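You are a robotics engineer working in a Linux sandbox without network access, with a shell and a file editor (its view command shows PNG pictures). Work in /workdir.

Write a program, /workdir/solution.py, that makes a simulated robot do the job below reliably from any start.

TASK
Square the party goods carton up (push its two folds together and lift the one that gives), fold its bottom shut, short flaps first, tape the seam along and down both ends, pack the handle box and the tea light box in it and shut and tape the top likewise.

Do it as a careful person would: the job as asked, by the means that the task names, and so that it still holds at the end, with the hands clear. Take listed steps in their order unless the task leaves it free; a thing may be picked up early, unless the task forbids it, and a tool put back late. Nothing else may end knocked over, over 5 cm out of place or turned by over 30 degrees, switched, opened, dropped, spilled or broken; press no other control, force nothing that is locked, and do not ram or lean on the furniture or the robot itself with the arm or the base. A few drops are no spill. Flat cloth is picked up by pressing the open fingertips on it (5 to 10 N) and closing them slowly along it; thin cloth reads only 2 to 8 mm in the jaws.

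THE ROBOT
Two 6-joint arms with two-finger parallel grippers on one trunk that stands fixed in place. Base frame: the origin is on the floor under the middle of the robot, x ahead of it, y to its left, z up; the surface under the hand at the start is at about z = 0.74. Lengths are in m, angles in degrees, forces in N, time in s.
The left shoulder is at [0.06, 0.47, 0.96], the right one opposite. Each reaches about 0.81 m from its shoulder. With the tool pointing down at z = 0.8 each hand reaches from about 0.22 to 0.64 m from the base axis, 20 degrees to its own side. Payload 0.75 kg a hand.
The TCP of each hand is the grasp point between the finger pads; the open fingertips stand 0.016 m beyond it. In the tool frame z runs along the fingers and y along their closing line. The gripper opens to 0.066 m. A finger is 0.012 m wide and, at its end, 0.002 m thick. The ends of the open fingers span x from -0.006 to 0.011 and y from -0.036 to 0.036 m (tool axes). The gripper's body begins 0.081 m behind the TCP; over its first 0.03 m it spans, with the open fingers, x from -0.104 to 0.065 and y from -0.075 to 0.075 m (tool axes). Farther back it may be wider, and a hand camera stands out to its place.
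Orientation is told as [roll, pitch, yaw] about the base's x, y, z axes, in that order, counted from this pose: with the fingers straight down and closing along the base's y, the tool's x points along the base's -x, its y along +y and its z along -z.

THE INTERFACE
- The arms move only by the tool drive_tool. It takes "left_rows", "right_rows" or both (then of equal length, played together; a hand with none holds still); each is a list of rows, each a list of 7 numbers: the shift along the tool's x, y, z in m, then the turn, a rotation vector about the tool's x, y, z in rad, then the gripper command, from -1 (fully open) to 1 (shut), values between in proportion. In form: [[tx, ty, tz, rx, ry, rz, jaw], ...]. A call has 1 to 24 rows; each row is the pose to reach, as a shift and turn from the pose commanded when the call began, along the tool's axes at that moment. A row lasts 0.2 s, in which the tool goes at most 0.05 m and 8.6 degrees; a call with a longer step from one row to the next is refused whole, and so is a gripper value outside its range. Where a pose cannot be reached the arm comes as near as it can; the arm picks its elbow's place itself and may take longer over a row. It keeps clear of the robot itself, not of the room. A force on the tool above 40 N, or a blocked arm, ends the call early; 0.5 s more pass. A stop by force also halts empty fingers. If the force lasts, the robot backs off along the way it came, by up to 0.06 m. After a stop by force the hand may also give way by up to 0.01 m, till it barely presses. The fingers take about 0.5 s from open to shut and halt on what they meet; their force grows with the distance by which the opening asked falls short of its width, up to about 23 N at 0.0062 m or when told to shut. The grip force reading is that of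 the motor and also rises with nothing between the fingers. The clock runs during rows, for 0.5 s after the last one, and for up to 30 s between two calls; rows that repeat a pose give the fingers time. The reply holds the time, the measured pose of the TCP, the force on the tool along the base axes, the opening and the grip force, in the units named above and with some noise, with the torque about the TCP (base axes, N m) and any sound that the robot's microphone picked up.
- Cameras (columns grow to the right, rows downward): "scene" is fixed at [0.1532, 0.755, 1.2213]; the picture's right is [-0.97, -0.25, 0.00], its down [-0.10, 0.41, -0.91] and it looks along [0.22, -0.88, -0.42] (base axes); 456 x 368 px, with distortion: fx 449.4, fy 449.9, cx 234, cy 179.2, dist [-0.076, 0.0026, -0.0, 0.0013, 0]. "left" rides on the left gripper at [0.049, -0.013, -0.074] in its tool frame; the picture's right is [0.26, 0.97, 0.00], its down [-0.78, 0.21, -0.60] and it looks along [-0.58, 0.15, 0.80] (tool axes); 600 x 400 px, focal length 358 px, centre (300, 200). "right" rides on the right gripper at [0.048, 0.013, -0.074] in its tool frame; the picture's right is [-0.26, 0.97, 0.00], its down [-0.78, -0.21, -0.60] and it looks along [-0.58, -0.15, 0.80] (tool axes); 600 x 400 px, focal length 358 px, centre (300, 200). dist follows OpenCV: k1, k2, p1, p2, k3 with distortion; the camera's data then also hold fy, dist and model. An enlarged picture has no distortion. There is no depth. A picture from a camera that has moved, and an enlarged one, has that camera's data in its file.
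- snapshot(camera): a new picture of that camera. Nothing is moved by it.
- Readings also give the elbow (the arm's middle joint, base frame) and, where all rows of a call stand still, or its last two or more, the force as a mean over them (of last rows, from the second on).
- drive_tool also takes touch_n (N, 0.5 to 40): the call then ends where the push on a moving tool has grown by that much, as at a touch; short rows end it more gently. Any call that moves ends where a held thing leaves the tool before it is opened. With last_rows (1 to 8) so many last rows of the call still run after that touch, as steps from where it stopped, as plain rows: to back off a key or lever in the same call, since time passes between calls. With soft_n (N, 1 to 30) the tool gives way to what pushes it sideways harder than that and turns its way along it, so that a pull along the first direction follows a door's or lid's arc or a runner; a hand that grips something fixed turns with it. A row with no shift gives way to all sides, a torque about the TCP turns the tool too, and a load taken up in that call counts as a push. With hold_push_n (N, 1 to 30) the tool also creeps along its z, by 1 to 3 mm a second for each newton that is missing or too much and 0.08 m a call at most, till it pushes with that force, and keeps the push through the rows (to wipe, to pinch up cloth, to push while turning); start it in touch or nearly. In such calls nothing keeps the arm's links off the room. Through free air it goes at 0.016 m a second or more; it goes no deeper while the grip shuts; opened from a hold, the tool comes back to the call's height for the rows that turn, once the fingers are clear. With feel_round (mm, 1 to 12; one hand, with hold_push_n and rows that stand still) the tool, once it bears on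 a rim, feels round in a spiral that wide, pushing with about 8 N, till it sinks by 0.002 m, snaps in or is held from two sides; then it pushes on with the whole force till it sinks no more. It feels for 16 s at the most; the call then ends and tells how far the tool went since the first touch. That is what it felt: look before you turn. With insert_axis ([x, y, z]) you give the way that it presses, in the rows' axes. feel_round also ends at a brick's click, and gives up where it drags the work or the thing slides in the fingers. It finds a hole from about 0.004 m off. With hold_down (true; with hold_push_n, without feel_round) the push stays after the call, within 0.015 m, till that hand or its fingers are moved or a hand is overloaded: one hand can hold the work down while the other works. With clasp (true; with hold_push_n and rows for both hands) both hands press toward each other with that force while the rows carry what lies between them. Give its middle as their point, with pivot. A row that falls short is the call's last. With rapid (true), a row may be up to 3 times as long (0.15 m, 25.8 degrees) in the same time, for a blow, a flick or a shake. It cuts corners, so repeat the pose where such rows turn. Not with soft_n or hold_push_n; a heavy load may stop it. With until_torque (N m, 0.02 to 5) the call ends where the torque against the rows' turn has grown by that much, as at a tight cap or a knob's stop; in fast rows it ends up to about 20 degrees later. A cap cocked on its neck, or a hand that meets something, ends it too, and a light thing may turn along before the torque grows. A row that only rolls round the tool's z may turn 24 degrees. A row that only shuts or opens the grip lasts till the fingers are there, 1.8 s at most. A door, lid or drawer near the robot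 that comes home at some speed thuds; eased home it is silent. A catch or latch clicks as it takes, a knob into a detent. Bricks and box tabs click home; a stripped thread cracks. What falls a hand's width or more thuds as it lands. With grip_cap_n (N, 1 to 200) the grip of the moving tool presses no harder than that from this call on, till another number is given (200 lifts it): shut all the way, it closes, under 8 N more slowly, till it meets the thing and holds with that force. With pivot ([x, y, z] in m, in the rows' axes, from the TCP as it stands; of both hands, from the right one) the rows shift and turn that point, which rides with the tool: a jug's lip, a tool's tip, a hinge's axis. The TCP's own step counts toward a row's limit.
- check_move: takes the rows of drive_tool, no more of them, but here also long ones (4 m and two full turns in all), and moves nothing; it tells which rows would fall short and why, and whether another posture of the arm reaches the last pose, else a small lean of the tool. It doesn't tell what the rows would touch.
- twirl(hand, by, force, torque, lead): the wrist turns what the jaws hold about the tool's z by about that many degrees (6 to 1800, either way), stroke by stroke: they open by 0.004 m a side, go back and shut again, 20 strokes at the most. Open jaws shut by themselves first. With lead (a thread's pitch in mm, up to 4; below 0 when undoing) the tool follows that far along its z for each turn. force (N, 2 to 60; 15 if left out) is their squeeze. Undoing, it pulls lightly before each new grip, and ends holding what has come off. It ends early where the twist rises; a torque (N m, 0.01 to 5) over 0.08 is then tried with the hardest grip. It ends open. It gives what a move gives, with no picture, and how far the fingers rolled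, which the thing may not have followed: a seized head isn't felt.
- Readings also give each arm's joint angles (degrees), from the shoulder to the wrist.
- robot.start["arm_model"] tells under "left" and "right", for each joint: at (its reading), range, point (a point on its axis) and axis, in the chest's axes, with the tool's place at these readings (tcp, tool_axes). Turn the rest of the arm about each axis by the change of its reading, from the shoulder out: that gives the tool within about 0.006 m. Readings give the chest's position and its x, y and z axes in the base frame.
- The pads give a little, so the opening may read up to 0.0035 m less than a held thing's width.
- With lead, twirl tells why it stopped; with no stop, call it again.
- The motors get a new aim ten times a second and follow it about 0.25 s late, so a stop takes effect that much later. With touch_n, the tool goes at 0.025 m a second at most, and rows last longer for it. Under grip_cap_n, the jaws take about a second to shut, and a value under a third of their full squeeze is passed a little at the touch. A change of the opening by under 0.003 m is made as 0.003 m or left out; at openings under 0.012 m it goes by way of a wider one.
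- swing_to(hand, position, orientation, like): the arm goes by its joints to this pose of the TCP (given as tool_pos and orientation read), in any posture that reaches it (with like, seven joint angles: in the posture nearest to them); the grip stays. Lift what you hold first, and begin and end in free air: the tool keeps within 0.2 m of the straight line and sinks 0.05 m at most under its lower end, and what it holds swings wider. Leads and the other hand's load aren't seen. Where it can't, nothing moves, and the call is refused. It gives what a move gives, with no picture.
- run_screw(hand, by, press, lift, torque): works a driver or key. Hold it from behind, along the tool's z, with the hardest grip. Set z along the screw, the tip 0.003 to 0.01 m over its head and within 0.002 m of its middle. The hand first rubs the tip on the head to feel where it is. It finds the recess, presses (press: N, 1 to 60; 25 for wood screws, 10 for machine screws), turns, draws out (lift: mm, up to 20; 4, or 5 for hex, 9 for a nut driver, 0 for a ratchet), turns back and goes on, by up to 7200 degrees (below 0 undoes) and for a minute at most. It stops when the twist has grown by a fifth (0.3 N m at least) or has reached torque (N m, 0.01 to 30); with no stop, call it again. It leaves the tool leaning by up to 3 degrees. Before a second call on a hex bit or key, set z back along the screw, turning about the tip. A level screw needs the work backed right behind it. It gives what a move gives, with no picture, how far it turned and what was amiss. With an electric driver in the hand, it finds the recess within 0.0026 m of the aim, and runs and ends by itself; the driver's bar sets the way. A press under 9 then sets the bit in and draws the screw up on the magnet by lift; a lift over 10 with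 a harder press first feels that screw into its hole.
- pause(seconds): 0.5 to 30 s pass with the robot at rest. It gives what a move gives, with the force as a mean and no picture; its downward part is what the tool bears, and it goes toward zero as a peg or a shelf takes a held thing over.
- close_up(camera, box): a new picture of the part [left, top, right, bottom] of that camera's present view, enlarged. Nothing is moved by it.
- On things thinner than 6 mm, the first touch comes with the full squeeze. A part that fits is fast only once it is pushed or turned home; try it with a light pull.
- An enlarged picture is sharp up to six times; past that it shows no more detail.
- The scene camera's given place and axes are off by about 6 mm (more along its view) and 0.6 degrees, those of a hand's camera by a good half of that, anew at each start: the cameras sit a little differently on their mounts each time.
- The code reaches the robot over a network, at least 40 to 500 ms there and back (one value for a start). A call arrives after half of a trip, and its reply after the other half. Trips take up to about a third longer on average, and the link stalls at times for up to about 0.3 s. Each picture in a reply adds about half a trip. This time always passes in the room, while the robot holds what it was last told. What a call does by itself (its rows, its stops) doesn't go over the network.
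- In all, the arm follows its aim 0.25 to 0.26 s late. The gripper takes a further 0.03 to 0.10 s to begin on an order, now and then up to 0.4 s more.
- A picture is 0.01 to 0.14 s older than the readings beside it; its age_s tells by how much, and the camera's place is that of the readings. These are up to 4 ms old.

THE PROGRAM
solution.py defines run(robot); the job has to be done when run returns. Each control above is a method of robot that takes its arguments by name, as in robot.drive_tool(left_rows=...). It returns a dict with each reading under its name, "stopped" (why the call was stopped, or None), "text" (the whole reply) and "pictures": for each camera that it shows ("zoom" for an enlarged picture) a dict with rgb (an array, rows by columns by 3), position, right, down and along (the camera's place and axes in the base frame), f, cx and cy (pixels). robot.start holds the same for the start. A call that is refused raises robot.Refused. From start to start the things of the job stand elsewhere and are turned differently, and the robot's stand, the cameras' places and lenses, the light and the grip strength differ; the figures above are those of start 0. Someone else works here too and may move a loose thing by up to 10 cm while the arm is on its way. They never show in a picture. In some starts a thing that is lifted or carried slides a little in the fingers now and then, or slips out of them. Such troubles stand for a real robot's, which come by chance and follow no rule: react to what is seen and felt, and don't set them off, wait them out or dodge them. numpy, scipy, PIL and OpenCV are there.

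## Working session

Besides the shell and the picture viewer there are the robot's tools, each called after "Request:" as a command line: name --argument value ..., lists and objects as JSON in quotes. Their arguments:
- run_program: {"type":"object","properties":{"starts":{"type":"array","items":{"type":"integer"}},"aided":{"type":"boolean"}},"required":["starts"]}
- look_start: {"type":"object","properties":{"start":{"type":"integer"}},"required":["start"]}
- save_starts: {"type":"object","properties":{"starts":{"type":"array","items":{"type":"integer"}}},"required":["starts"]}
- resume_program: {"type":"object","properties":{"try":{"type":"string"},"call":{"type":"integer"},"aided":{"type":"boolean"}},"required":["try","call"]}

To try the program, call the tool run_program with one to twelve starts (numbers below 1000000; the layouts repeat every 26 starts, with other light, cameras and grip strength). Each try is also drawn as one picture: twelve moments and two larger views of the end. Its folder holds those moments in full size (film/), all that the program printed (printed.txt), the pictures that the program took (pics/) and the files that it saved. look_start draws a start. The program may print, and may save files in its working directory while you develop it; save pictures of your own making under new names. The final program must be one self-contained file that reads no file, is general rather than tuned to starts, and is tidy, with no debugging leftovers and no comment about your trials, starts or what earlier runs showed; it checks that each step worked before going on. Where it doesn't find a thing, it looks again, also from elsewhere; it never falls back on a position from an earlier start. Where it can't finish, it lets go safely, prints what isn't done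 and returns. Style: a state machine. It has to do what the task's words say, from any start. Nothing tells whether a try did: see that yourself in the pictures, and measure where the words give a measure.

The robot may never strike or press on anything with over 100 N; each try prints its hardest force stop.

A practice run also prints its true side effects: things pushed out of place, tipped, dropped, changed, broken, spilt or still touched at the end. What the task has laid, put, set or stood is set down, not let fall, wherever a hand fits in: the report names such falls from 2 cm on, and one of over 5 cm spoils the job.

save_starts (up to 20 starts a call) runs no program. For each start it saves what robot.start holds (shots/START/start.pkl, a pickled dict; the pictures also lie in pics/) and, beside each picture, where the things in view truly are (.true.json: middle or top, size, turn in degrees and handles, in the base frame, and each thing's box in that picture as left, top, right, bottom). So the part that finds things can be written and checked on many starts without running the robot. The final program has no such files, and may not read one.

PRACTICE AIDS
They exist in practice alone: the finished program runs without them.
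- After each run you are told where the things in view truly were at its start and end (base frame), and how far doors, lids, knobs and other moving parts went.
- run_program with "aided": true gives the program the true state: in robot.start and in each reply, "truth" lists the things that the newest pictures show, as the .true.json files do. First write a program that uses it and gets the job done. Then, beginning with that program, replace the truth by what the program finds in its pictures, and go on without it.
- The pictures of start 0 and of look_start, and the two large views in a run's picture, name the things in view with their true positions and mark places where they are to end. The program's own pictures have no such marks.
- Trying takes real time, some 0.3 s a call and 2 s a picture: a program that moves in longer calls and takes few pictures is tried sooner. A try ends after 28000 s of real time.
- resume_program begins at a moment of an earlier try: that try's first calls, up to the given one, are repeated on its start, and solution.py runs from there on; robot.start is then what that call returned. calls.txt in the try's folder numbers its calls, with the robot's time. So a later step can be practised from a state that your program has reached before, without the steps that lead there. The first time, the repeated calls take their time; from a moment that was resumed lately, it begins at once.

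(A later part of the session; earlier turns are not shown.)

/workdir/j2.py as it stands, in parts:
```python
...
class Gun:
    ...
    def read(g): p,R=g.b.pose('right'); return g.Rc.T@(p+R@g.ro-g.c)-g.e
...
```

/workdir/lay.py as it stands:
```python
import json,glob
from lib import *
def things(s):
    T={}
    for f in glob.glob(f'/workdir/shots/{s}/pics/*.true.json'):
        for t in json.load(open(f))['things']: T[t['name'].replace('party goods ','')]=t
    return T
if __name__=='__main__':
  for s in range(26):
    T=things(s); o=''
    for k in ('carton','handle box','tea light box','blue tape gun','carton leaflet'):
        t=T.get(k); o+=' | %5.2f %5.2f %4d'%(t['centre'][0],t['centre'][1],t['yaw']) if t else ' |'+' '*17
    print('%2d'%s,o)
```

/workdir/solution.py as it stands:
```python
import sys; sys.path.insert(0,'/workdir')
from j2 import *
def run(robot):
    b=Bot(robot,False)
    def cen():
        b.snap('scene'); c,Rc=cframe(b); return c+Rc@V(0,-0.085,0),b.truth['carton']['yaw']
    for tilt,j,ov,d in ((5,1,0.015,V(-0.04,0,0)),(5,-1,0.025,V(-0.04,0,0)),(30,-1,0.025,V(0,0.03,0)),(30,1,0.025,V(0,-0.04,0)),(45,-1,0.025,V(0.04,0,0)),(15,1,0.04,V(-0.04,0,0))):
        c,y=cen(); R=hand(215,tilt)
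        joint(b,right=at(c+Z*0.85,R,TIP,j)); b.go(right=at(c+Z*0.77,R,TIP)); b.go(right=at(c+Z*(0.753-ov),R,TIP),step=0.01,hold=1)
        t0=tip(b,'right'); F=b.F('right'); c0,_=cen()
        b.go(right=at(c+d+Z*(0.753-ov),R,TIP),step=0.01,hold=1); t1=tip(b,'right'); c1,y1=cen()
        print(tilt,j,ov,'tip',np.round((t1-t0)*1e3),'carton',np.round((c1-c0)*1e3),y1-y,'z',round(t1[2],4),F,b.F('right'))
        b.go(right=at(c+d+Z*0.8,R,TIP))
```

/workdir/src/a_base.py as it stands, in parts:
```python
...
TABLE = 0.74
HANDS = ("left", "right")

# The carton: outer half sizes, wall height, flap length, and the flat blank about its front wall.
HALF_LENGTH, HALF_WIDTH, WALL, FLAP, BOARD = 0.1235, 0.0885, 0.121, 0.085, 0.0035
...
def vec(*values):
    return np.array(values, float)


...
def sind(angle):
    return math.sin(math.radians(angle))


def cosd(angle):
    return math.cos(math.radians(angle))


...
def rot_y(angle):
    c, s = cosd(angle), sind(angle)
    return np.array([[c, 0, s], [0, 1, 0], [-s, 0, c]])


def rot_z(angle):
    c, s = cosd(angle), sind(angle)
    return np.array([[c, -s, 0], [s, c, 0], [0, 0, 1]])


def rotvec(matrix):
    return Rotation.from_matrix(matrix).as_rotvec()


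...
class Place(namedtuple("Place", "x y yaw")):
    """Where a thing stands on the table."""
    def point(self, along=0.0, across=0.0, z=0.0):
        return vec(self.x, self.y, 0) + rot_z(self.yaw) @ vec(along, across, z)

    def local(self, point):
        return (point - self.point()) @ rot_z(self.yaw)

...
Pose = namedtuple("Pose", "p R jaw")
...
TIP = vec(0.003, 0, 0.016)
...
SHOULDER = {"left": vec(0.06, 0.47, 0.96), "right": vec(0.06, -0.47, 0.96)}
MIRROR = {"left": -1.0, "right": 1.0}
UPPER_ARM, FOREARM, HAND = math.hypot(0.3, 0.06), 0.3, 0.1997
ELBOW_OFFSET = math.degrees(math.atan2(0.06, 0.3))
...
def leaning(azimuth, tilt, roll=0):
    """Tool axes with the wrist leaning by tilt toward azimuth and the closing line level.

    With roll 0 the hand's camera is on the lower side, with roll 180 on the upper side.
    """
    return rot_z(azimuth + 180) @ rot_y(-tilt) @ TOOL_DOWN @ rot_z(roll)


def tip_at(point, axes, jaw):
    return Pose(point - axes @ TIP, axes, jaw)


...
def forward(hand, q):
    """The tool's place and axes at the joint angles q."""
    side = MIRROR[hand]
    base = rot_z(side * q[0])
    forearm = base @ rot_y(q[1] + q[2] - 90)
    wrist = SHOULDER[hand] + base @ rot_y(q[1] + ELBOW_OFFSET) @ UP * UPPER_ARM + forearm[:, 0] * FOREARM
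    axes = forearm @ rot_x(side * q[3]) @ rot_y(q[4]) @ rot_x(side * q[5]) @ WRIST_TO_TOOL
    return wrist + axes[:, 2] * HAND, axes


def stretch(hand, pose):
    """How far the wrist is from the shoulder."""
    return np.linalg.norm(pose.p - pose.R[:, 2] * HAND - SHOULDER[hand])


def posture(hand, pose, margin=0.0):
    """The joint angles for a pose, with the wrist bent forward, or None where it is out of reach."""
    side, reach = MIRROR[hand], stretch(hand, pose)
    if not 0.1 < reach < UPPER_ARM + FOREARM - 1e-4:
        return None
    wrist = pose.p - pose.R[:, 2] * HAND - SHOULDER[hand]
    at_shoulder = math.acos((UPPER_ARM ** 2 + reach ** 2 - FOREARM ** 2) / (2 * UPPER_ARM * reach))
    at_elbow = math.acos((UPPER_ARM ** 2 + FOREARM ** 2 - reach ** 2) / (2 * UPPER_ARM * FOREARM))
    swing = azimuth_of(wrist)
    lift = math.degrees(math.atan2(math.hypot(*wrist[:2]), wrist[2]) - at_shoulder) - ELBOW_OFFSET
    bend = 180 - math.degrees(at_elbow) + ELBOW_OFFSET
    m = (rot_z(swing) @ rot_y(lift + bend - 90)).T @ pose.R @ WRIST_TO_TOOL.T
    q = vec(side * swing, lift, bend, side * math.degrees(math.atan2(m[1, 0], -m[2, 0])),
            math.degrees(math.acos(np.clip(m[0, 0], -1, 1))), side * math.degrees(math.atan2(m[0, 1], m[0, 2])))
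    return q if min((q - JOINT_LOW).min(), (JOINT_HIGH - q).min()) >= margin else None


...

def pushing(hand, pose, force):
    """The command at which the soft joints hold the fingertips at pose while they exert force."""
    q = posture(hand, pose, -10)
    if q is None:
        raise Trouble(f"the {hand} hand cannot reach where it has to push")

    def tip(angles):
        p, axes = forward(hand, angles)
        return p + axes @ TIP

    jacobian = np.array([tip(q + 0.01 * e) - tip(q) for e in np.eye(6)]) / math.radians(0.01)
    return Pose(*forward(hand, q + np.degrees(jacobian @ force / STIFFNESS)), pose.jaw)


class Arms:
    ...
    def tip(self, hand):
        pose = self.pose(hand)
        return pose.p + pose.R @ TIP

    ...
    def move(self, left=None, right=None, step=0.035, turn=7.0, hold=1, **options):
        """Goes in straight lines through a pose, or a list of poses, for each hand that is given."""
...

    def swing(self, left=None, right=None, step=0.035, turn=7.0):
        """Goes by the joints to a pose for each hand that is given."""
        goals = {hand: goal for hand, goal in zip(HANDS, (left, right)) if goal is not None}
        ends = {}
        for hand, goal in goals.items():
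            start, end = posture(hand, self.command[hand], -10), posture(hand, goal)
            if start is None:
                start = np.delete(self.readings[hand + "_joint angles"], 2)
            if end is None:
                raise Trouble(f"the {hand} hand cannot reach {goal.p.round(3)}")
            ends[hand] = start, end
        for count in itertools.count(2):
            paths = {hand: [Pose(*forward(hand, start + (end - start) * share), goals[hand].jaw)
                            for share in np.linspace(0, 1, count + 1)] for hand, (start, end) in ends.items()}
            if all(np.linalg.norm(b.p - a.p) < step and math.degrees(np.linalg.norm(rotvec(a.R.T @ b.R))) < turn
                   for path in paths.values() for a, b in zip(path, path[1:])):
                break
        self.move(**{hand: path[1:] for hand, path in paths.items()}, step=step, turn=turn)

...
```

```bash
cd /workdir; for r in 031 032 033 034 035 036 037 038 039 040; do echo "=== $r"; cat runs/${r}_*/solution.py | tail -n +3 | cut -c1-220; done | head -230
```

```text
=== 031
def run(robot):
    b=Bot(robot,False); restore(b,'/workdir/runs/030_start7/state.pkl')
    b.call('pause',seconds=0.5)
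    c,Rc=sframe(b); zt=0.9465
    T=Tips(b,(c,Rc),{'left':frame((0,-sd(35),-cd(35)),y=(-1,0,0)),'right':frame((0,sd(35),-cd(35)),y=(1,0,0))})
    T.mv((0,.11,0.99),(0,-.11,0.99))
    T.mv((0,.15,1.06),(0,-.15,1.06))
    T.RT={'left':frame((0,-sd(35),-cd(35)),y=(-1,0,0))@Rz(90),'right':frame((0,sd(35),-cd(35)),y=(1,0,0))@Rz(-90)}
    T.mv((0,.17,1.08),(0,-.17,1.08))
    T.RT={'left':Rz(20)@frame((0,-sd(50),-cd(50)),y=(1,0,0)),'right':Rz(10)@frame((0,sd(50),-cd(50)),y=(-1,0,0))}
    T.mv((0,.17,1.08),(0,-.17,1.08))
    def P(s,a,r=0.062): return V(s*(0.085-r*sd(a)+0.004*cd(a)),-s*0.01,zt+0.0035+r*cd(a)+0.004*sd(a))
    T.mv(P(-1,0)+V(-.03,0,0.05),P(1,0)+V(.03,0,0.05))
    T.mv(P(-1,0)+V(-.03,0,0.0),P(1,0)+V(.03,0,0.0)); T.rep('start')
    a0=0
    for top,r in ((45,0.062),(80,0.055),(95,0.05),(110,0.05),(125,0.05)):
        T.mv(*[[P(s,a,r) for a in range(a0,top+1,10)]+[P(s,top,r)] for s in (-1,1)],step=0.015,hold=1); T.rep(top); a0=top
        if b.r['stopped']: break
    zz(b,c+V(0,0,zt),0.2)
    T.mv(*[[P(s,90,0.05),P(s,60,0.055),P(s,30,0.07),P(s,30,0.07)+V(0,-s*.15,0.08)] for s in (-1,1)],step=0.02,hold=1); T.rep('  back')
    zz(b,c+V(0,0,zt),0.2)
    dump(b)
=== 032
def run(robot):
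    b=Bot(robot,False); restore(b,'/workdir/runs/031_start7/state.pkl')
    b.call('pause',seconds=0.5)
    c,Rc=sframe(b); zt=0.9465
    T=Tips(b,(c,Rc),{'left':Rz(20)@frame((0,-sd(50),-cd(50)),y=(1,0,0)),'right':Rz(15)@frame((0,sd(50),-cd(50)),y=(-1,0,0))})
    def P(s,a,r=0.062): return V(s*(0.085-r*sd(a)+0.004*cd(a)),-s*0.02,zt+0.0035+r*cd(a)+0.004*sd(a))
    T.mv(P(-1,40)+V(0,0,0.03),P(1,10)+V(0.02,0,0.05))
    T.mv([P(-1,a,0.05) for a in (45,60,75,90,102)],step=0.015,hold=1); T.rep('front')
    T.mv(None,[P(1,a,0.06) for a in (10,25,40,55,70,85,100)],step=0.015,hold=1); T.rep('back')
    T.mv(None,[P(1,60),P(1,30,0.07),P(1,30,0.07)+V(0,-0.2,0.05)],step=0.02)
    T.mv([P(-1,60),P(-1,30,0.07),V(0,0.07,1.05)],step=0.02); T.rep('off')
    T.c,T.Rc=c,Rc=sframe(b)
    T.RT['left']=frame((0,-sd(45),-cd(45)),y=(1,0,0)); T.j=-1
    T.mv((0,0.07,1.04),hold=2); e=V(0,0.07,1.04)-T.tip('left'); e[2]=0
    T.mv(V(0,0.07,0.94)+e,step=0.015,hold=1); T.rep('hold')
    zz(b,c+V(0,0,zt),0.2)
    take_gun(b); b.snap('right'); print(roller(b),b.q('right'),b.r['right_width'])
    dump(b)
=== 033
def run(robot):
    b=Bot(robot,False); restore(b,'/workdir/runs/031_start7/state.pkl')
    b.call('pause',seconds=0.5)
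    c,Rc=sframe(b); zt=0.9465
    T=Tips(b,(c,Rc),{'left':frame((0,-sd(28),-cd(28)),y=(1,0,0)),'right':frame((0,sd(25),-cd(25)),y=(-1,0,0))})
    def P(s,a,r=0.062): return V(s*(0.085-r*sd(a)+0.004*cd(a)),-s*0.08,zt+0.0035+r*cd(a)+0.004*sd(a))
    T.mv(P(-1,40)+V(0,0,0.04),P(1,10)+V(0.02,0,0.05))
    T.mv(P(-1,42),P(1,18),step=0.02,hold=1); T.rep('at')
    T.mv([P(-1,a) for a in (50,55,60)],[P(1,a) for a in (30,45,60)],step=0.015,hold=1); T.rep('60')
    T.mv(*[[P(s,a) for a in (70,80,90,98)] for s in (-1,1)],step=0.015,hold=1); T.rep('90')
    T.mv(*[[P(s,a) for a in (80,65,50,35)]+[P(s,35)+V(0,0,0.03)] for s in (-1,1)],step=0.015,hold=1); T.rep('off')
    T.mv(None,(0,-0.3,1.05))
    T.c,T.Rc=c,Rc=sframe(b); T.j=-1
    T.mv((0,0.08,1.03),hold=2); e=V(0,0.08,1.03)-T.tip('left'); e[2]=0
    T.mv(V(0,0.08,0.94)+e,step=0.015,hold=1); T.rep('hold')
    zz(b,c+V(0,0,zt),0.2)
    take_gun(b); b.snap('right'); print(roller(b),b.q('right'),b.r['right_width'])
    dump(b)
=== 034
def run(robot):
    b=Bot(robot,False); b.n=128
    b.call('pause',seconds=0.5); b.cmd={h:b.pose(h) for h in SH}; b.snap('scene')
    if 'carton back wall' not in b.truth: restore(b,'/workdir/runs/033_start7/state.pkl')
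    c,Rc=sframe(b); zt=0.9465
    T=Tips(b,(c,Rc),{'left':frame((sd(43),0,-cd(43)),y=(0,1,0)),'right':frame((-sd(40),0,-cd(40)),y=(0,-1,0))})
    def P(s,a,r=0.058): return V(s*(0.085-r*sd(a)+0.004*cd(a)),0,zt+0.0035+r*cd(a)+0.004*sd(a))
    T.mv((-0.1,0.02,1.05),(0.09,-0.03,1.04))
    T.mv(P(-1,35),P(1,12),step=0.02,hold=1); T.rep('at')
    T.mv([P(-1,a) for a in (50,55,60)],[P(1,a) for a in (30,45,60)],step=0.015,hold=1); T.rep('60')
    T.mv(*[[P(s,a) for a in (70,80,90,98)] for s in (-1,1)],step=0.015,hold=1); T.rep('90')
    T.mv(*[[P(s,a) for a in (80,65,50,35)]+[P(s,35)+V(0,0,0.03)] for s in (-1,1)],step=0.015,hold=1); T.rep('off')
    T.RT['right']=Rz(30)@R0; T.mv(None,(0.1,-0.25,1.05))
    T.c,T.Rc=c,Rc=sframe(b); T.j=-1
    T.RT['left']=frame((0,-sd(25),-cd(25)),y=(1,0,0))
    T.mv((0,0.07,1.03),hold=2); e=V(0,0.07,1.03)-T.tip('left'); e[2]=0
    T.mv(V(0,0.07,0.94)+e,step=0.015,hold=1); T.rep('hold')
    zz(b,c+V(0,0,zt),0.2)
    take_gun(b); b.snap('right'); print(roller(b),b.q('right'),b.r['right_width'])
    dump(b)
=== 035
def run(robot):
    b=Bot(robot,False); restore(b,'/workdir/runs/033_start7/state.pkl'); b.n=140
    b.call('pause',seconds=0.5); b.cmd={h:b.pose(h) for h in SH}; b.snap('scene')
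    c,Rc=sframe(b); zt=0.9465
    T=Tips(b,(c,Rc),{'left':frame((0,-sd(42),-cd(42)),y=(1,0,0))},-1)
    T.mv((0.003,0.08,1.022),hold=2); e=V(0.003,0.08,1.022)-T.tip('left'); e[2]=0
    T.mv(V(0.003,0.08,1.0)+e,step=0.015,hold=1); T.rep('on')
    T.mv(V(0.003,0.08,0.938)+e,step=0.015,hold=1); T.rep('hold')
    zz(b,c+V(0,0,zt),0.2)
    take_gun(b); b.snap('right'); print(roller(b),b.q('right'),b.r['right_width'])
    dump(b)
=== 036
def run(robot):
    b=Bot(robot,False); restore(b,'/workdir/runs/035_start7/state.pkl')
    b.call('pause',seconds=0.5)
    b.go(left=(b.cmd['left'][0]+V(0,0,-0.022),None),step=0.01,hold=1); rep(b,'press',['left'])
    c,Rc=sframe(b); zt=0.9465
    G=Gun(b,(c,Rc),1,V(0.0354,-0.0239,0.2447))
    b.go(right=(V(0.33,-0.45,1.15),Rz(70)@R0),astep=6)
    G.go([((0,-0.19,0.92),-15)],astep=6,hold=2); t=G.rep('near'); G.e=V(0,-0.19,0.92)-t
    G.go([((0,-0.15,0.9),-15)],step=0.01,hold=2); t=G.rep('near'); G.e+=(V(0,-0.15,0.9)-t)*V(1,0,1)
    zz(b,c+Rc@V(0,-0.12,zt),0.15)
    dump(b,e=G.e)
=== 037
def run(robot):
    b=Bot(robot,False); d=restore(b,'/workdir/runs/036_start7/state.pkl')
    b.call('pause',seconds=0.5)
    c,Rc=sframe(b); zt=0.9465
    G=Gun(b,(c,Rc),1,V(0.0354,-0.0239,0.2447)); G.e=d['e']
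    yw=-0.1235-0.012
    for y in (yw,yw+0.008,yw+0.016):
        G.go([((0,y,0.9),-15)],step=0.005,hold=2); G.rep('press%.3f'%y); print(b.r['text'][:0],end='')
    zz(b,c+Rc@V(0,-0.12,zt),0.15)
    y=yw+0.016
    G.go([((0,y,0.925),-15)],step=0.005,hold=1); G.rep('up')
    G.go([((0,y,0.948),-10)],step=0.005,hold=1); G.rep('up')
    zz(b,c+Rc@V(0,-0.12,zt),0.15)
    G.go([((0,y+0.01,0.955),0),((0,y+0.025,0.955),5)],step=0.005,hold=1); G.rep('corner')
    G.go([((0,-0.06,0.953),10)],step=0.008,hold=1); G.rep('top')
    zz(b,c+Rc@V(0,-0.12,zt),0.15)
    dump(b,e=G.e)
=== 038
def run(robot):
    b=Bot(robot,False); d=restore(b,'/workdir/runs/036_start7/state.pkl')
    b.call('pause',seconds=0.5)
    c,Rc=sframe(b); zt=0.9465
    G=Gun(b,(c,Rc),1,V(0.0354,-0.0239,0.2447)); G.e=d['e']
    yw=-0.1235-0.012
    for y in (yw,yw+0.02,yw+0.04):
        G.go([((0,y,0.9),-15)],step=0.005,hold=2); G.rep('press%.3f'%y)
    print(b.r['text'])
    y=yw+0.04
    G.go([((0,y,0.925),-15)],step=0.005,hold=1); G.rep('up')
    G.go([((0,y-0.01,0.948),-20)],step=0.005,hold=1); G.rep('up')
    zz(b,c+Rc@V(0,-0.12,zt),0.15)
    G.go([((0,y-0.01,0.955),-22),((0,y,0.95),-22)],step=0.005,hold=1); G.rep('corner')
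    G.go([((0,-0.06,0.948),-22)],step=0.008,hold=1); G.rep('top')
    zz(b,c+Rc@V(0,-0.12,zt),0.15)
    dump(b,e=G.e)
=== 039
def run(robot):
    b=Bot(robot,False); d=restore(b,'/workdir/runs/036_start7/state.pkl'); b.only=['front bottom','back bottom']
    b.call('pause',seconds=0.5)
    c,Rc=sframe(b); zt=0.9465
    G=Gun(b,(c,Rc),1,V(0.0354,-0.0239,0.2447)); G.e=d['e']
    yw=-0.1235-0.012
    for y in (yw,yw+0.02,yw+0.025,yw+0.03,yw+0.035,yw+0.04):
        G.go([((0,y,0.9),-20)],step=0.005,hold=2); print(list(b.r)[-6:] if y==yw+0.04 else '',end=''); G.rep('press%.3f'%(y-yw))
    G.go([((0,yw+0.01,0.9),-20)],step=0.005,hold=1); G.rep('ease')
    for z in (0.925,0.95,0.975,1.0):
        G.go([((0,yw+0.01,z),-20)],step=0.005,hold=1); G.rep('up')
    zz(b,c+Rc@V(0,-0.12,zt),0.15)
    for y in (-0.1,-0.07,-0.04):
        G.go([((0,y,0.99),-20)],step=0.005,hold=1); G.rep('air')
    zz(b,c+Rc@V(0,-0.1,zt),0.15)
    for z in (0.96,0.945):
        G.go([((0,-0.04,z),-20)],step=0.005,hold=1); G.rep('down')
    zz(b,c+Rc@V(0,-0.1,zt),0.15)
    G.go([((0,0.0,0.945),-20)],step=0.005,hold=1); G.rep('along')
    zz(b,c+Rc@V(0,-0.08,zt),0.15)
    dump(b,e=G.e)
=== 040
def run(robot):
    b=Bot(robot,False); d=restore(b,'/workdir/runs/039_start7/state.pkl'); b.only=['front bottom','back bottom']
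    b.call('pause',seconds=0.5)
    c,Rc=sframe(b); zt=0.9465
    G=Gun(b,(c,Rc),1,V(0.0354,-0.0239,0.2447)); G.e=d['e']
    for z in (0.965,0.975,0.982,0.989,0.996,1.003,1.01):
        G.go([((0,0.01,z),-20)],step=0.005,hold=1); G.rep('up')
    G.go([((0,-0.2,1.0),-20)],hold=1); G.rep('away')
    b.go(left=(b.cmd['left'][0]+V(0,0,0.04),None),step=0.01,hold=1); rep(b,'left up',['left'])
    b.go(left=(b.cmd['left'][0]+V(0,0.05,0.08),None),hold=1); rep(b,'left up',['left'])
    zz(b,c+Rc@V(0,-0.0,zt),0.15)
    G.go([((0,-0.25,1.0),-20)],hold=1)
    p,R,q=lookpose('right',c+Rc@V(0.0,-0.40,1.1),c+Rc@V(0,-0.12,0.9),b.q('right'),ok=lambda p,R:(p+R@G.ro)[2]>1.0)
    b.swing('right',p,R,q); b.snap('right')
    dump(b,e=G.e)
```

```bash
cd /workdir; for r in 050 051 052; do echo "=== $r"; cat runs/${r}_*/solution.py | tail -n +3 | cut -c1-220; cat runs/${r}_*/printed.txt | cut -c1-200 | head -50; done
```

```text
=== 050
def run(robot):
    b=Bot(robot,False); d=restore(b,'/workdir/runs/048_start7/state.pkl')
    c,psi=standing(b,snap=False); top=0.95; Rc=Rz(psi)
    g=Gun(b,c,psi,V(0.013,0.021,0.228))
    P,R=b.cmd['right']; b.go(right=(P+Z*0.17,R)); inhand(b,-1)
    q0=post('right',*b.cmd['right']); q1=post('right',*g.pose(-0.1,top+0.06,40)); print(q0,q1)
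    for s in np.linspace(0,1,9)[1:]:
        r=joint(b,right=fk('right',q0+(q1-q0)*s)[:2]); inhand(b,-1)
        if r['stopped']: break
    dump(b)
[294] roller [ 419. -586.  983.] tool [ 12.  24. 228.] handle [15. -1. -8.] beta -0.7 pry -2.0 w 21.8 19.3
[-14.9855   9.9951  45.7916   0.     124.2134 168.0145] [ 65.5865  13.9525  53.6126 -37.592   95.3512 -25.0497]
[297] roller [ 463. -544.  982.] tool [ 16.  21. 229.] handle [14. -0. -7.] beta 0.6 pry -2.9 w 21.8 19.4
[300] roller [ 494. -492.  979.] tool [ 18.  23. 228.] handle [14. -0. -8.] beta 1.1 pry -2.4 w 21.8 18.8
[303] roller [ 512. -426.  976.] tool [ 23.  22. 230.] handle [13. -1. -6.] beta 2.3 pry -2.7 w 21.8 20.2
[306] roller [ 517. -362.  975.] tool [ 24.  25. 229.] handle [13. -2. -6.] beta 2.9 pry -1.6 w 21.8 19.3
[309] roller [ 509. -306.  972.] tool [ 29.  25. 230.] handle [13. -3. -5.] beta 3.8 pry -1.3 w 21.8 19.4
[312] roller [ 497. -251.  972.] tool [ 31.  30. 230.] handle [15. -4. -4.] beta 4.0 pry -0.1 w 21.8 19.7
[315] roller [ 481. -199.  979.] tool [ 33.  35. 230.] handle [17. -3. -3.] beta 3.9 pry 1.0 w 21.8 19.1
[318] roller [ 463. -149.  997.] tool [ 34.  42. 230.] handle [19. -2. -3.] beta 3.7 pry 2.4 w 21.8 19.5
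=== 051
def run(robot):
    b=Bot(robot,False); d=restore(b,'/workdir/runs/050_start7/state.pkl')
    c,psi=standing(b,snap=False); top=0.95; Rc=Rz(psi)
    L=lambda z,v=-0.058: at(c+Rc@V(0,v,z),hand(psi-90,50),TIP,-1)
    joint(b,left=L(top+0.06,-0.08)); b.go(left=L(top+0.01),hold=1)
    b.go(left=L(top-0.03,-0.058),step=0.01,hold=1); print(Rc.T@(tip(b,'left')-c),b.F('left'))
    g=Gun(b,c,psi,V(0.034,0.042,0.23))
    g.go([(-0.165,top+0.04,38),(-0.165,top-0.05,28)],hold=2,step=0.015); t=g.rep('air')
    e=V(-0.165,0,top-0.05)-t; g.e+=e*(np.abs(e).max()<0.06)
    g.go([(-0.16,top-0.05,28)],hold=2); g.rep('air')
    for a in ((-0.13,top-0.05,28),(-0.115,top-0.05,28),(-0.10,top-0.05,28),(-0.10,top-0.035,28),(-0.10,top-0.02,28),(-0.10,top-0.005,30),(-0.10,top+0.008,35),(-0.09,top+0.005,38),(-0.08,top-0.008,40),(-0.04,top-0.01,43),
        if g.go([a],step=0.01,hold=1)['stopped']: return
        g.rep()
    g.go([(0.17,top-0.06,60),(0.19,top+0.06,55)],step=0.02,hold=1); g.rep('off')
    b.snap('left'); zz(b,c+Z*0.92,0.17)
    dump(b)
[-0.0047 -0.054   0.9472] [ 1.7 -1.3  7.3]
[323] air [-165  900] 28 true [-163   -3  902] read [-163    0  901] w21.8   [0 0]
[325] air [-160  900] 28 true [-158    1  888] read [-158    1  890] w21.8   [0 0]
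[327]  [-130  900] 28 true [-146   12  889] read [-141   10  889] w21.8   [ 1 -1]
[329]  [-115  900] 28 true [-130    8  890] read [-124    8  890] w21.8   [18 -4]
[331]  [-100  900] 28 true [-119   10  891] read [-112   10  890] w21.8   [29 -4]
[333]  [-100  915] 28 true [-113    9  910] read [-106    8  909] w21.8   [30 -4]
[335]  [-100  930] 28 true [-106    6  928] read [-101    5  928] w21.8   [30 -4]
[337]  [-100  945] 30 true [-106    5  936] read [-101    5  936] w21.8   [30 -4]
[339]  [-100  958] 35 true [-105    1  944] read [-101    3  945] w21.8   [30 -4]
[341]  [-90 955] 38 true [-105    9  945] read [-99   6 946] w21.8   [30 -4]
[343]  [-80 942] 40 true [-105   14  938] read [-92   9 936] w22.0 rip  [30 -4]
[345]  [-40 940] 43 true [-69  13 940] read [-52   6 935] w22.0   [ 67 -12]
[347]  [  0 940] 46 true [-34  10 960] read [ -6  -3 944] w22.9 rip  [ 72 -13]
[349]  [ 40 940] 49 true [ 11   9 962] read [ 39  -4 945] w22.7 rip  [ 72 -13]
[351]  [ 80 940] 52 true [ 49  15 961] read [ 76   0 943] w22.7   [ 72 -13]
[353]  [110 940] 55 true [ 81  11 960] read [107   0 941] w22.7 snap  [ 72 -13]
[355]  [125 940] 57 true [ 97  14 962] read [123   1 941] w22.7   [ 72 -13]
[357]  [125 925] 60 true [ 92  12 960] read [120  -2 934] w22.9   [ 72 -13]
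[359]  [105 915] 60 true [ 72   8 960] read [ 99  -6 933] w23.1   [ 72 -13]
[361]  [100 900] 60 true [ 57   4 960] read [ 92  -6 918] w27.9   [ 72 -13]
[363]  [100 885] 60 true [ 50   4 960] read [ 92  -6 908] w31.2   [ 72 -13]
[365] off [ 190 1010] 55 true [188  -3 995] read [ 192    0 1006] w22.4   [ 72 -13]
=== 052
def run(robot):
    b=Bot(robot,False); d=restore(b,'/workdir/runs/050_start7/state.pkl')
    c,psi=standing(b,snap=False); top=0.95; Rc=Rz(psi)
    L=lambda z,v=-0.058: at(c+Rc@V(0,v,z),hand(psi-90,50),TIP,-1)
    lt=lambda: print('      left',np.round(Rc.T@(tip(b,'left')-c)*1e3),np.round(Rc.T@b.F('left')))
    joint(b,left=L(top+0.06,-0.08)); b.go(left=L(top+0.01),hold=1)
    b.go(left=L(top-0.048,-0.062),step=0.01,hold=1); lt()
    g=Gun(b,c,psi,V(0.034,0.042,0.23))
    g.go([(-0.165,top+0.04,38),(-0.165,top-0.045,28)],hold=2,step=0.015); t=g.rep('air')
    for a in ((-0.13,top-0.045,28),(-0.115,top-0.045,28),(-0.10,top-0.045,28),(-0.095,top-0.03,28),(-0.095,top-0.015,28),(-0.095,top,30),(-0.095,top+0.015,35),(-0.085,top+0.015,38),(-0.07,top-0.005,40),(-0.04,top-0.015,4
        if g.go([a],step=0.01,hold=1)['stopped']: return
        g.rep()
        if a[2] in (28,60): lt()
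    g.go([(0.17,top-0.06,60),(0.19,top+0.06,55)],step=0.02,hold=1); g.rep('off')
    b.snap('left'); zz(b,c+Z*0.92,0.17)
    dump(b)
      left [ -5. -52. 947.] [-6.  4. 18.]
[323] air [-165  905] 28 true [-162   -3  907] read [-164    0  906] w21.8   [ 0 -1]
[325]  [-130  905] 28 true [-146    4  894] read [-141   10  891] w21.8   [ 0 -1]
      left [ -5. -53. 947.] [-5.  2. 18.]
[327]  [-115  905] 28 true [-147    8  901] read [-130   12  895] w22.4   [ 0 -1]
      left [ -5. -53. 947.] [-3.  2. 18.]
[329]  [-100  905] 28 true [-146   11  907] read [-121   12  898] w22.9   [ 0 -1]
      left [ -5. -53. 947.] [-3.  2. 18.]
[331]  [-95 920] 28 true [-140   13  923] read [-114   15  913] w22.9   [ 0 -1]
      left [ -5. -53. 947.] [-3.  2. 17.]
[333]  [-95 935] 28 true [-132    9  949] read [-108   11  939] w22.9 rip  [ 0 -1]
      left [ -5. -53. 947.] [-3.  1. 17.]
[335]  [-95 950] 30 true [-125    1  956] read [-101    6  946] w22.9   [ 0 -2]
[337]  [-95 965] 35 true [-102   -3  961] read [-93  -1 959] w22.0   [ 0 -2]
[339]  [-85 965] 38 true [-95  -2 961] read [-86   0 959] w22.0   [ 0 -2]
[341]  [-70 945] 40 true [-93  -1 961] read [-74  -2 952] w22.4 rip  [ 0 -2]
[343]  [-40 935] 43 true [-75   0 960] read [-50   0 944] w22.9 rip  [ 0 -2]
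[345]  [  0 935] 46 true [-34   0 961] read [ -8  -1 942] w22.9 rip  [ 0 -2]
[347]  [ 40 935] 49 true [ 10   2 961] read [ 37  -2 940] w22.9 rip  [ 0 -2]
[349]  [ 80 935] 52 true [ 50   2 962] read [ 77   1 938] w22.9   [ 0 -2]
[351]  [120 935] 55 true [ 91   4 960] read [117   1 936] w22.9 snap  [ 0 -2]
[353]  [145 935] 57 true [116   1 960] read [141   1 936] w22.7   [ 0 -2]
[355]  [160 935] 59 true [163  11 921] read [159   0 932] w22.9   [ 0 -2]
[357]  [140 925] 60 true [143  11 906] read [142   2 917] w22.9   [ 0 -2]
      left [ -5. -54. 947.] [-0.  0. 17.]
[359]  [110 915] 60 true [127   6 893] read [125  -2 903] w22.9 rip  [-10  -4]
      left [ -5. -54. 946.] [ 0.  1. 17.]
[361]  [100 900] 60 true [117   8 878] read [115  -1 888] w23.1   [-20  -4]
      left [ -5. -53. 946.] [-1.  1. 17.]
[363]  [100 885] 60 true [116   6 869] read [115  -3 878] w23.1   [-20  -4]
      left [ -6. -53. 946.] [-0. -0. 16.]
[365] off [ 190 1010] 55 true [197   8 993] read [ 191    0 1006] w22.9 snap  [-20  -4]
```

```bash
cd /workdir; for r in 044 045 046 047 048 049; do echo "=== $r"; cat runs/${r}_*/solution.py | tail -n +3 | cut -c1-260; done; cat runs/048_start7/printed.txt | cut -c1-200; python3 -c "
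import lay
for k,v in lay.things(15).items():
    if 'carton ' not in k or 'leaf' in k: print(v)"
```

```text
=== 044
def run(robot):
    b=Bot(robot,False); d=restore(b,'/workdir/runs/042_start7/state.pkl')
    b.call('pause',seconds=0.5)
    c,psi=standing(b,236); a=psi-90
    short=lambda r:print('\n'.join(l for l in r['text'].splitlines() if not l.startswith(('left_','right_','chest','time','right joints','left joints'))))
    p,R,j=at(c+U(a)*(0.0885+0.05)+Z*1.04,hand(135,85),TIP,1)
    print(b.q('left')); short(joint(b,left=(p,R,j))); print(b.q('left'))
    short(b.swing('left',p,R,pick('left',p,R,None))); print(b.q('left'))
    p,R,j=at(c+U(a)*(0.0885+0.05)+Z*1.04,hand(118,20),TIP,1)
    short(b.swing('left',p,R,pick('left',p,R,None))); print(b.q('left'))
    P=c+U(a)*(0.0885+0.05)+Z*1.04; d=SH['left']-P; az=math.degrees(math.atan2(d[1],d[0]))
    b.go(left=at(P,hand(az,20),TIP,1))
    for t in (50,90,30):
        short(b.go(left=at(c+U(a)*(0.0885+0.05)+Z*1.04,hand(az,t),TIP,1),hold=1)); print(t,b.q('left'))
    dump(b)
=== 045
def run(robot):
    b=Bot(robot,False); d=restore(b,'/workdir/runs/042_start7/state.pkl')
    b.call('pause',seconds=0.5)
    c,psi=standing(b,236); a=psi-90
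    short=lambda r:print(r['stopped'],'\n'.join(l for l in r['text'].splitlines() if not l.startswith(('left_','right_','chest','time','right joints','left joints'))),[k for k in r if not k.startswith(('left_','right_'))])
    short(joint(b,left=at(c+U(a)*(0.0885+0.05)+Z*1.04,hand(135,85),TIP,1),right=at(c-U(a)*(0.0885+0.05)+Z*1.04,hand(295,85),TIP,1)))
    print(b.r['text'])
=== 046
def run(robot):
    b=Bot(robot,False); d=restore(b,'/workdir/runs/042_start7/state.pkl')
    b.call('pause',seconds=0.5)
    c,psi=standing(b,236); print(c,psi)
    steer(b,c,psi-90,V(0.38,-0.12,0),75,0.0885,0.90)
    P=V(0.42,0.2,1.05); w=unit(P-V(*b.cams['scene']['position'])); z=unit(np.cross(w,(-0.8,-0.6,0)));  z*=np.sign(z[0])
    for R,j in ((frame(z,x=w),-1),(frame(z,x=w),1),(frame(z,y=w),-1)):
        joint(b,left=(P,R,j),hold=5); zz(b,P-0.09*z,0.13); np.save('pose%d.npy'%b.n,np.column_stack([b.pose('left')[1],b.pose('left')[0]]))
    joint(b,left=(V(0.3,0.2,1.1),hand(110,30)))
    c,psi=standing(b); print(c,psi)
    take_gun(b)
    dump(b)
=== 047
def run(robot):
    b=Bot(robot,False); cm=dict(b.cmd); d=restore(b,'/workdir/runs/042_start7/state.pkl'); b.cmd=cm; b.jaw={'left':1,'right':1}; b.n=269
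    b.call('pause',seconds=0.5)
    for h,p,az in (('left',V(0.42,0.05,1.06),120),('right',V(0.35,-0.3,1.06),240)):
        R=hand(az,25); b.swing(h,p,R,post(h,p,R))
    P=V(0.42,0.2,1.05); w=unit(P-V(*b.cams['scene']['position'])); z=unit(np.cross(w,(0.8,0.2,0)));  z*=-np.sign(z[1])
    for R,j in ((frame(z,x=w),-1),(frame(z,x=w),1),(frame(z,y=w),-1)):
        joint(b,left=(P,R,j),hold=5); zz(b,P-0.09*z,0.13); np.save('pose%d.npy'%b.n,np.column_stack([b.pose('left')[1],b.pose('left')[0]])); print(b.q('left'))
    joint(b,left=(V(0.3,0.2,1.1),hand(110,30)))
    c,psi=standing(b); print(c,psi)
    take_gun(b)
    dump(b)
=== 048
def run(robot):
    b=Bot(robot,False); cm=dict(b.cmd); d=restore(b,'/workdir/runs/047_start7/state.pkl'); b.cmd=cm; b.jaw={'left':-1,'right':-1}; b.n=280
    import pickle; b.truth['blue tape gun']=pickle.load(open('/tmp/gun7.pkl','rb'))
    c,psi=standing(b,snap=False); print(c,psi,b.truth['blue tape gun'])
    take_gun(b)
    dump(b)
=== 049
def run(robot):
    b=Bot(robot,False); d=restore(b,'/workdir/runs/048_start7/state.pkl')
    c,psi=standing(b,snap=False); top=0.95; Rc=Rz(psi)
    L=lambda z,v=-0.058: at(c+Rc@V(0,v,z),hand(psi-90,50),TIP,-1)
    joint(b,left=L(top+0.06,-0.08)); b.go(left=L(top+0.01),hold=1)
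    b.go(left=L(top-0.03,-0.052),step=0.01,hold=1); print(Rc.T@(tip(b,'left')-c),b.F('left'))
    g=Gun(b,c,psi,V(0.013,0.021,0.228))
    P,R=b.cmd['right']; b.go(right=(P+Z*0.17,R))
    joint(b,right=g.pose(-0.1,top+0.06,40))
    g.go([(-0.165,top+0.03,38),(-0.16,top-0.05,28)],hold=2,step=0.02); t=g.rep('air')
    e=V(-0.16,0,top-0.05)-t; g.e+=e*(np.abs(e).max()<0.06)
    g.go([(-0.16,top-0.05,28)],hold=2); g.rep('air')
    for a in ((-0.13,top-0.05,28),(-0.115,top-0.05,28),(-0.10,top-0.05,28),(-0.10,top-0.035,28),(-0.10,top-0.02,28),(-0.10,top-0.005,30),(-0.10,top+0.008,35),(-0.09,top+0.005,38),(-0.08,top-0.008,40),(-0.04,top-0.01,43),(0,top-0.01,46),(0.04,top-0.01,49),(0.08
        g.go([a],step=0.01,hold=1); g.rep()
    g.go([(0.17,top-0.06,60),(0.19,top+0.06,55)],step=0.02,hold=1); g.rep('off')
    b.snap('left'); zz(b,c+Z*0.92,0.17)
    dump(b)
[ 0.387 -0.115  0.   ] 170.0 {'name': 'blue tape gun', 'centre': [0.438, -0.541, 0.769], 'size': [0.307, 0.125, 0.058], 'yaw': -3.0, 'tilt': 0, 'foot_top_z': [0.74, 0.798], 'handles': [[0.344, -0.553,
[291] roller [ 416. -580.  815.] tool [ 13.  21. 228.] handle [14. -2. -8.] beta -0.2 pry -2.5 w 21.8 19.7
{'name': 'party goods carton', 'centre': [0.295, -0.102, 0.742], 'size': [0.24, 0.121, 0.004], 'yaw': -70.0, 'tilt': 0, 'foot_top_z': [0.74, 0.743], 'box': [79, 0, 251, 41]}
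{'name': 'handle box', 'centre': [0.294, 0.181, 0.759], 'size': [0.15, 0.055, 0.038], 'yaw': 98.0, 'tilt': 0, 'foot_top_z': [0.74, 0.778], 'box': [316, 28, 482, 121]}
{'name': 'tea light box', 'centre': [0.427, 0.163, 0.758], 'size': [0.125, 0.045, 0.036], 'yaw': -115.0, 'tilt': 0, 'foot_top_z': [0.74, 0.776], 'box': [279, 125, 380, 224]}
{'name': 'carton leaflet', 'centre': [0.683, -0.224, 0.873], 'size': [0.42, 0.193, 0.265], 'yaw': -87.0, 'tilt': 0, 'foot_top_z': [0.74, 1.005], 'box': [0, 195, 165, 400]}
{'name': 'blue tape gun', 'centre': [0.352, -0.547, 0.769], 'size': [0.307, 0.125, 0.058], 'yaw': 4.0, 'tilt': 0, 'foot_top_z': [0.74, 0.798], 'handles': [[0.26, -0.571, 0.769]]}
```

```bash
cd /workdir; python3 - <<'EOF'
import re
s=open('src/a_base.py').read()
s=s.replace('MIRROR = {"left": -1.0, "right": 1.0}\n','')
s=s.replace('HANDS = ("left", "right")\n','HANDS = ("left", "right")\nSIDE = {"left": 1.0, "right": -1.0}\n')
s=s.replace('side = MIRROR[hand]','side = -SIDE[hand]').replace('side, reach = MIRROR[hand], stretch','side, reach = -SIDE[hand], stretch')
s=s.replace('''def pushing(hand, pose, force):
    """The command at which the soft joints hold the fingertips at pose while they exert force."""''','''def pushing(hand, pose, force, point=TIP):
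    """The command at which the soft joints keep the hand at pose while its point exerts force."""''')
s=s.replace('''    def tip(angles):
        p, axes = forward(hand, angles)
        return p + axes @ TIP

    jacobian = np.array([tip(q + 0.01 * e) - tip(q) for e in np.eye(6)])''','''    def place(angles):
        p, axes = forward(hand, angles)
        return p + axes @ point

    jacobian = np.array([place(q + 0.01 * e) - place(q) for e in np.eye(6)])''')
s=s.replace('''    def swing(self, left=None''','''    def both(self, path_of, **options):
        self.move(**{hand: path_of(hand) for hand in HANDS}, **options)

    def swing(self, left=None''')
open('src/a_base.py','w').write(s)
EOF
cat > /tmp/t.py <<'EOF'
exec(open('/workdir/src/a_base.py').read())
np.set_printoptions(precision=1,suppress=True)
c=Place(0.387,-0.115,170); ro=vec(0.034,0.042,0.23)
def gp(u,z,phi):
    R=leaning(c.yaw,phi,-90)@rot_y(-math.degrees(math.atan2(ro[0],ro[2]))); return Pose(c.point(u,0,z)-R@ro,R,1)
for u,z,phi,F in ((-0.1355,0.9,20,(4,0,0)),(-0.1,0.96,22,(0,0,-4)),(0,0.96,46,(0,0,-4)),(0.1,0.96,60,(0,0,-4)),(0.1355,0.9,66,(-4,0,0))):
    p=gp(u,z,phi); q=pushing('right',p,rot_z(c.yaw)@vec(*F),ro)
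    print(u,z,phi,(c.local(q.p+q.R@ro)-vec(u,0,z))*1e3,np.degrees(rotvec(q.R@p.R.T))@rot_z(c.yaw),stretch('right',p),posture('right',p))
EOF
python3 /tmp/t.py
```

```text
-0.1355 0.9 20 [11.8 -9.1 -1.8] [-0.2 -0.6  0.9] 0.5948756025718771 [ 42.6  30.8  33.2 -10.4  96.8 -41.9]Traceback (most recent call last):
  File "/tmp/t.py", line 7, in <module>
    p=gp(u,z,phi); q=pushing('right',p,rot_z(c.yaw)@vec(*F),ro)
                     ~~~~~~~^^^^^^^^^^^^^^^^^^^^^^^^^^^^^^^^^^^
  File "<string>", line 188, in pushing
Trouble: the right hand cannot reach where it has to push
```

```bash
cd /workdir; cat > /tmp/t.py <<'EOF'
exec(open('/workdir/src/a_base.py').read())
np.set_printoptions(precision=1,suppress=True,linewidth=200)
def gp(c,u,z,phi,beta):
    ro=vec(0.23*sind(beta),0.04,0.23*cosd(beta))
    R=leaning(c.yaw,phi,-90)@rot_y(-beta); return Pose(c.point(u,0,z)-R@ro,R,1),ro
top=0.95
for c in (Place(0.387,-0.115,170),Place(0.37,-0.10,167),Place(0.36,-0.08,167),Place(0.36,-0.08,160),Place(0.36,-0.08,175)):
  for beta in (8,15,22):
    o=[]
    for u,z,phi in ((-0.1355,top-0.05,18),(-0.1355,top,20),(-0.12,top+0.012,24),(-0.055,top+0.012,26),(0.05,top+0.012,50),(0.1355,top-0.05,66)):
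        p,ro=gp(c,u,z,phi,beta); o.append(stretch('right',p))
    l=[stretch('left',tip_at(c.point(u,v,top),leaning(c.yaw+az,t),1)) for u,v,az,t in ((0.08,0,-20,30),(0.08,0,0,30),(-0.04,-0.02,-60,30),(-0.03,-0.027,-90,45))]
    print(c,beta,np.array(o)*1e3,np.array(l)*1e3)
c=Place(0.37,-0.10,167)
for u,z,phi,F in ((-0.1355,0.9,20,(4,0,0)),(-0.1,0.96,24,(0,0,-4)),(0,0.96,46,(0,0,-4)),(0.1,0.96,60,(0,0,-4)),(0.1355,0.9,66,(-4,0,0))):
    p,ro=gp(c,u,z,phi,18); q=pushing('right',p,rot_z(c.yaw)@vec(*F),ro)
    print(u,z,phi,(c.local(q.p+q.R@ro)-vec(u,0,z))*1e3,np.degrees(rotvec(q.R@p.R.T))@rot_z(c.yaw),round(stretch('right',p),3),posture('right',p))
EOF
python3 /tmp/t.py
```

```text
Place(x=0.387, y=-0.115, yaw=170) 8 [602.8 624.8 608.  577.4 496.3 477.8] [570.3 598.6 606.1 586.2]
Place(x=0.387, y=-0.115, yaw=170) 15 [586.1 608.4 591.2 559.5 475.6 456.1] [570.3 598.6 606.1 586.2]
Place(x=0.387, y=-0.115, yaw=170) 22 [569.1 591.6 574.  541.1 454.3 433.3] [570.3 598.6 606.1 586.2]
Place(x=0.37, y=-0.1, yaw=167) 8 [598.9 622.  608.1 583.2 523.8 519.1] [545.1 572.4 588.6 572.5]
Place(x=0.37, y=-0.1, yaw=167) 15 [580.9 604.4 590.2 564.3 502.8 497.6] [545.1 572.4 588.6 572.5]
Place(x=0.37, y=-0.1, yaw=167) 22 [562.7 586.4 571.9 544.9 480.9 475.1] [545.1 572.4 588.6 572.5]
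Place(x=0.36, y=-0.08, yaw=167) 8 [604.7 627.9 615.2 592.5 540.8 540.5] [524.4 551.8 567.6 551.9]
Place(x=0.36, y=-0.08, yaw=167) 15 [586.2 609.8 596.8 573.1 519.6 519. ] [524.4 551.8 567.6 551.9]
Place(x=0.36, y=-0.08, yaw=167) 22 [567.3 591.2 577.8 553.2 497.6 496.4] [524.4 551.8 567.6 551.9]
Place(x=0.36, y=-0.08, yaw=160) 8 [599.8 624.5 615.8 600.5 575.1 590. ] [509.5 533.4 576.9 571.9]
Place(x=0.36, y=-0.08, yaw=160) 15 [580.1 605.3 596.3 580.4 553.9 569. ] [509.5 533.4 576.9 571.9]
Place(x=0.36, y=-0.08, yaw=160) 22 [560.  585.5 576.2 559.4 531.7 546.9] [509.5 533.4 576.9 571.9]
Place(x=0.36, y=-0.08, yaw=175) 8 [610.3 631.9 615.  584.1 501.9 482.1] [544.  574.6 558.6 530.5]
Place(x=0.36, y=-0.08, yaw=175) 15 [593.4 615.3 598.  566.1 481.  460.2] [544.  574.6 558.6 530.5]
Place(x=0.36, y=-0.08, yaw=175) 22 [576.4 598.5 580.8 547.6 459.6 437.3] [544.  574.6 558.6 530.5]
-0.1355 0.9 20 [13.9 -8.9 -1.9] [-0.4 -0.8  0.6] 0.565 [ 43.   19.5  53.9  -5.7  80.5 -37.5]
-0.1 0.96 24 [ 1.8  0.7 -6.7] [ 0.6 -0.5 -0.1] 0.574 [ 50.4  16.1  48.5 -12.   88.  -33. ]
0 0.96 46 [ 2.9  1.1 -6.3] [ 0.3 -0.5 -0.3] 0.492 [ 85.6   2.6  82.9 -47.   81.3   2.7]
0.1 0.96 60 [ 2.2  1.3 -5.5] [ 0.1 -0.4 -0.3] 0.496 [108.4  14.5  81.4 -60.4  96.6  20.5]
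0.1355 0.9 66 [-10.1   2.1   1.5] [ 0.4  0.4 -1. ] 0.488 [114.6  25.2  84.  -62.4  98.2  32.7]
```

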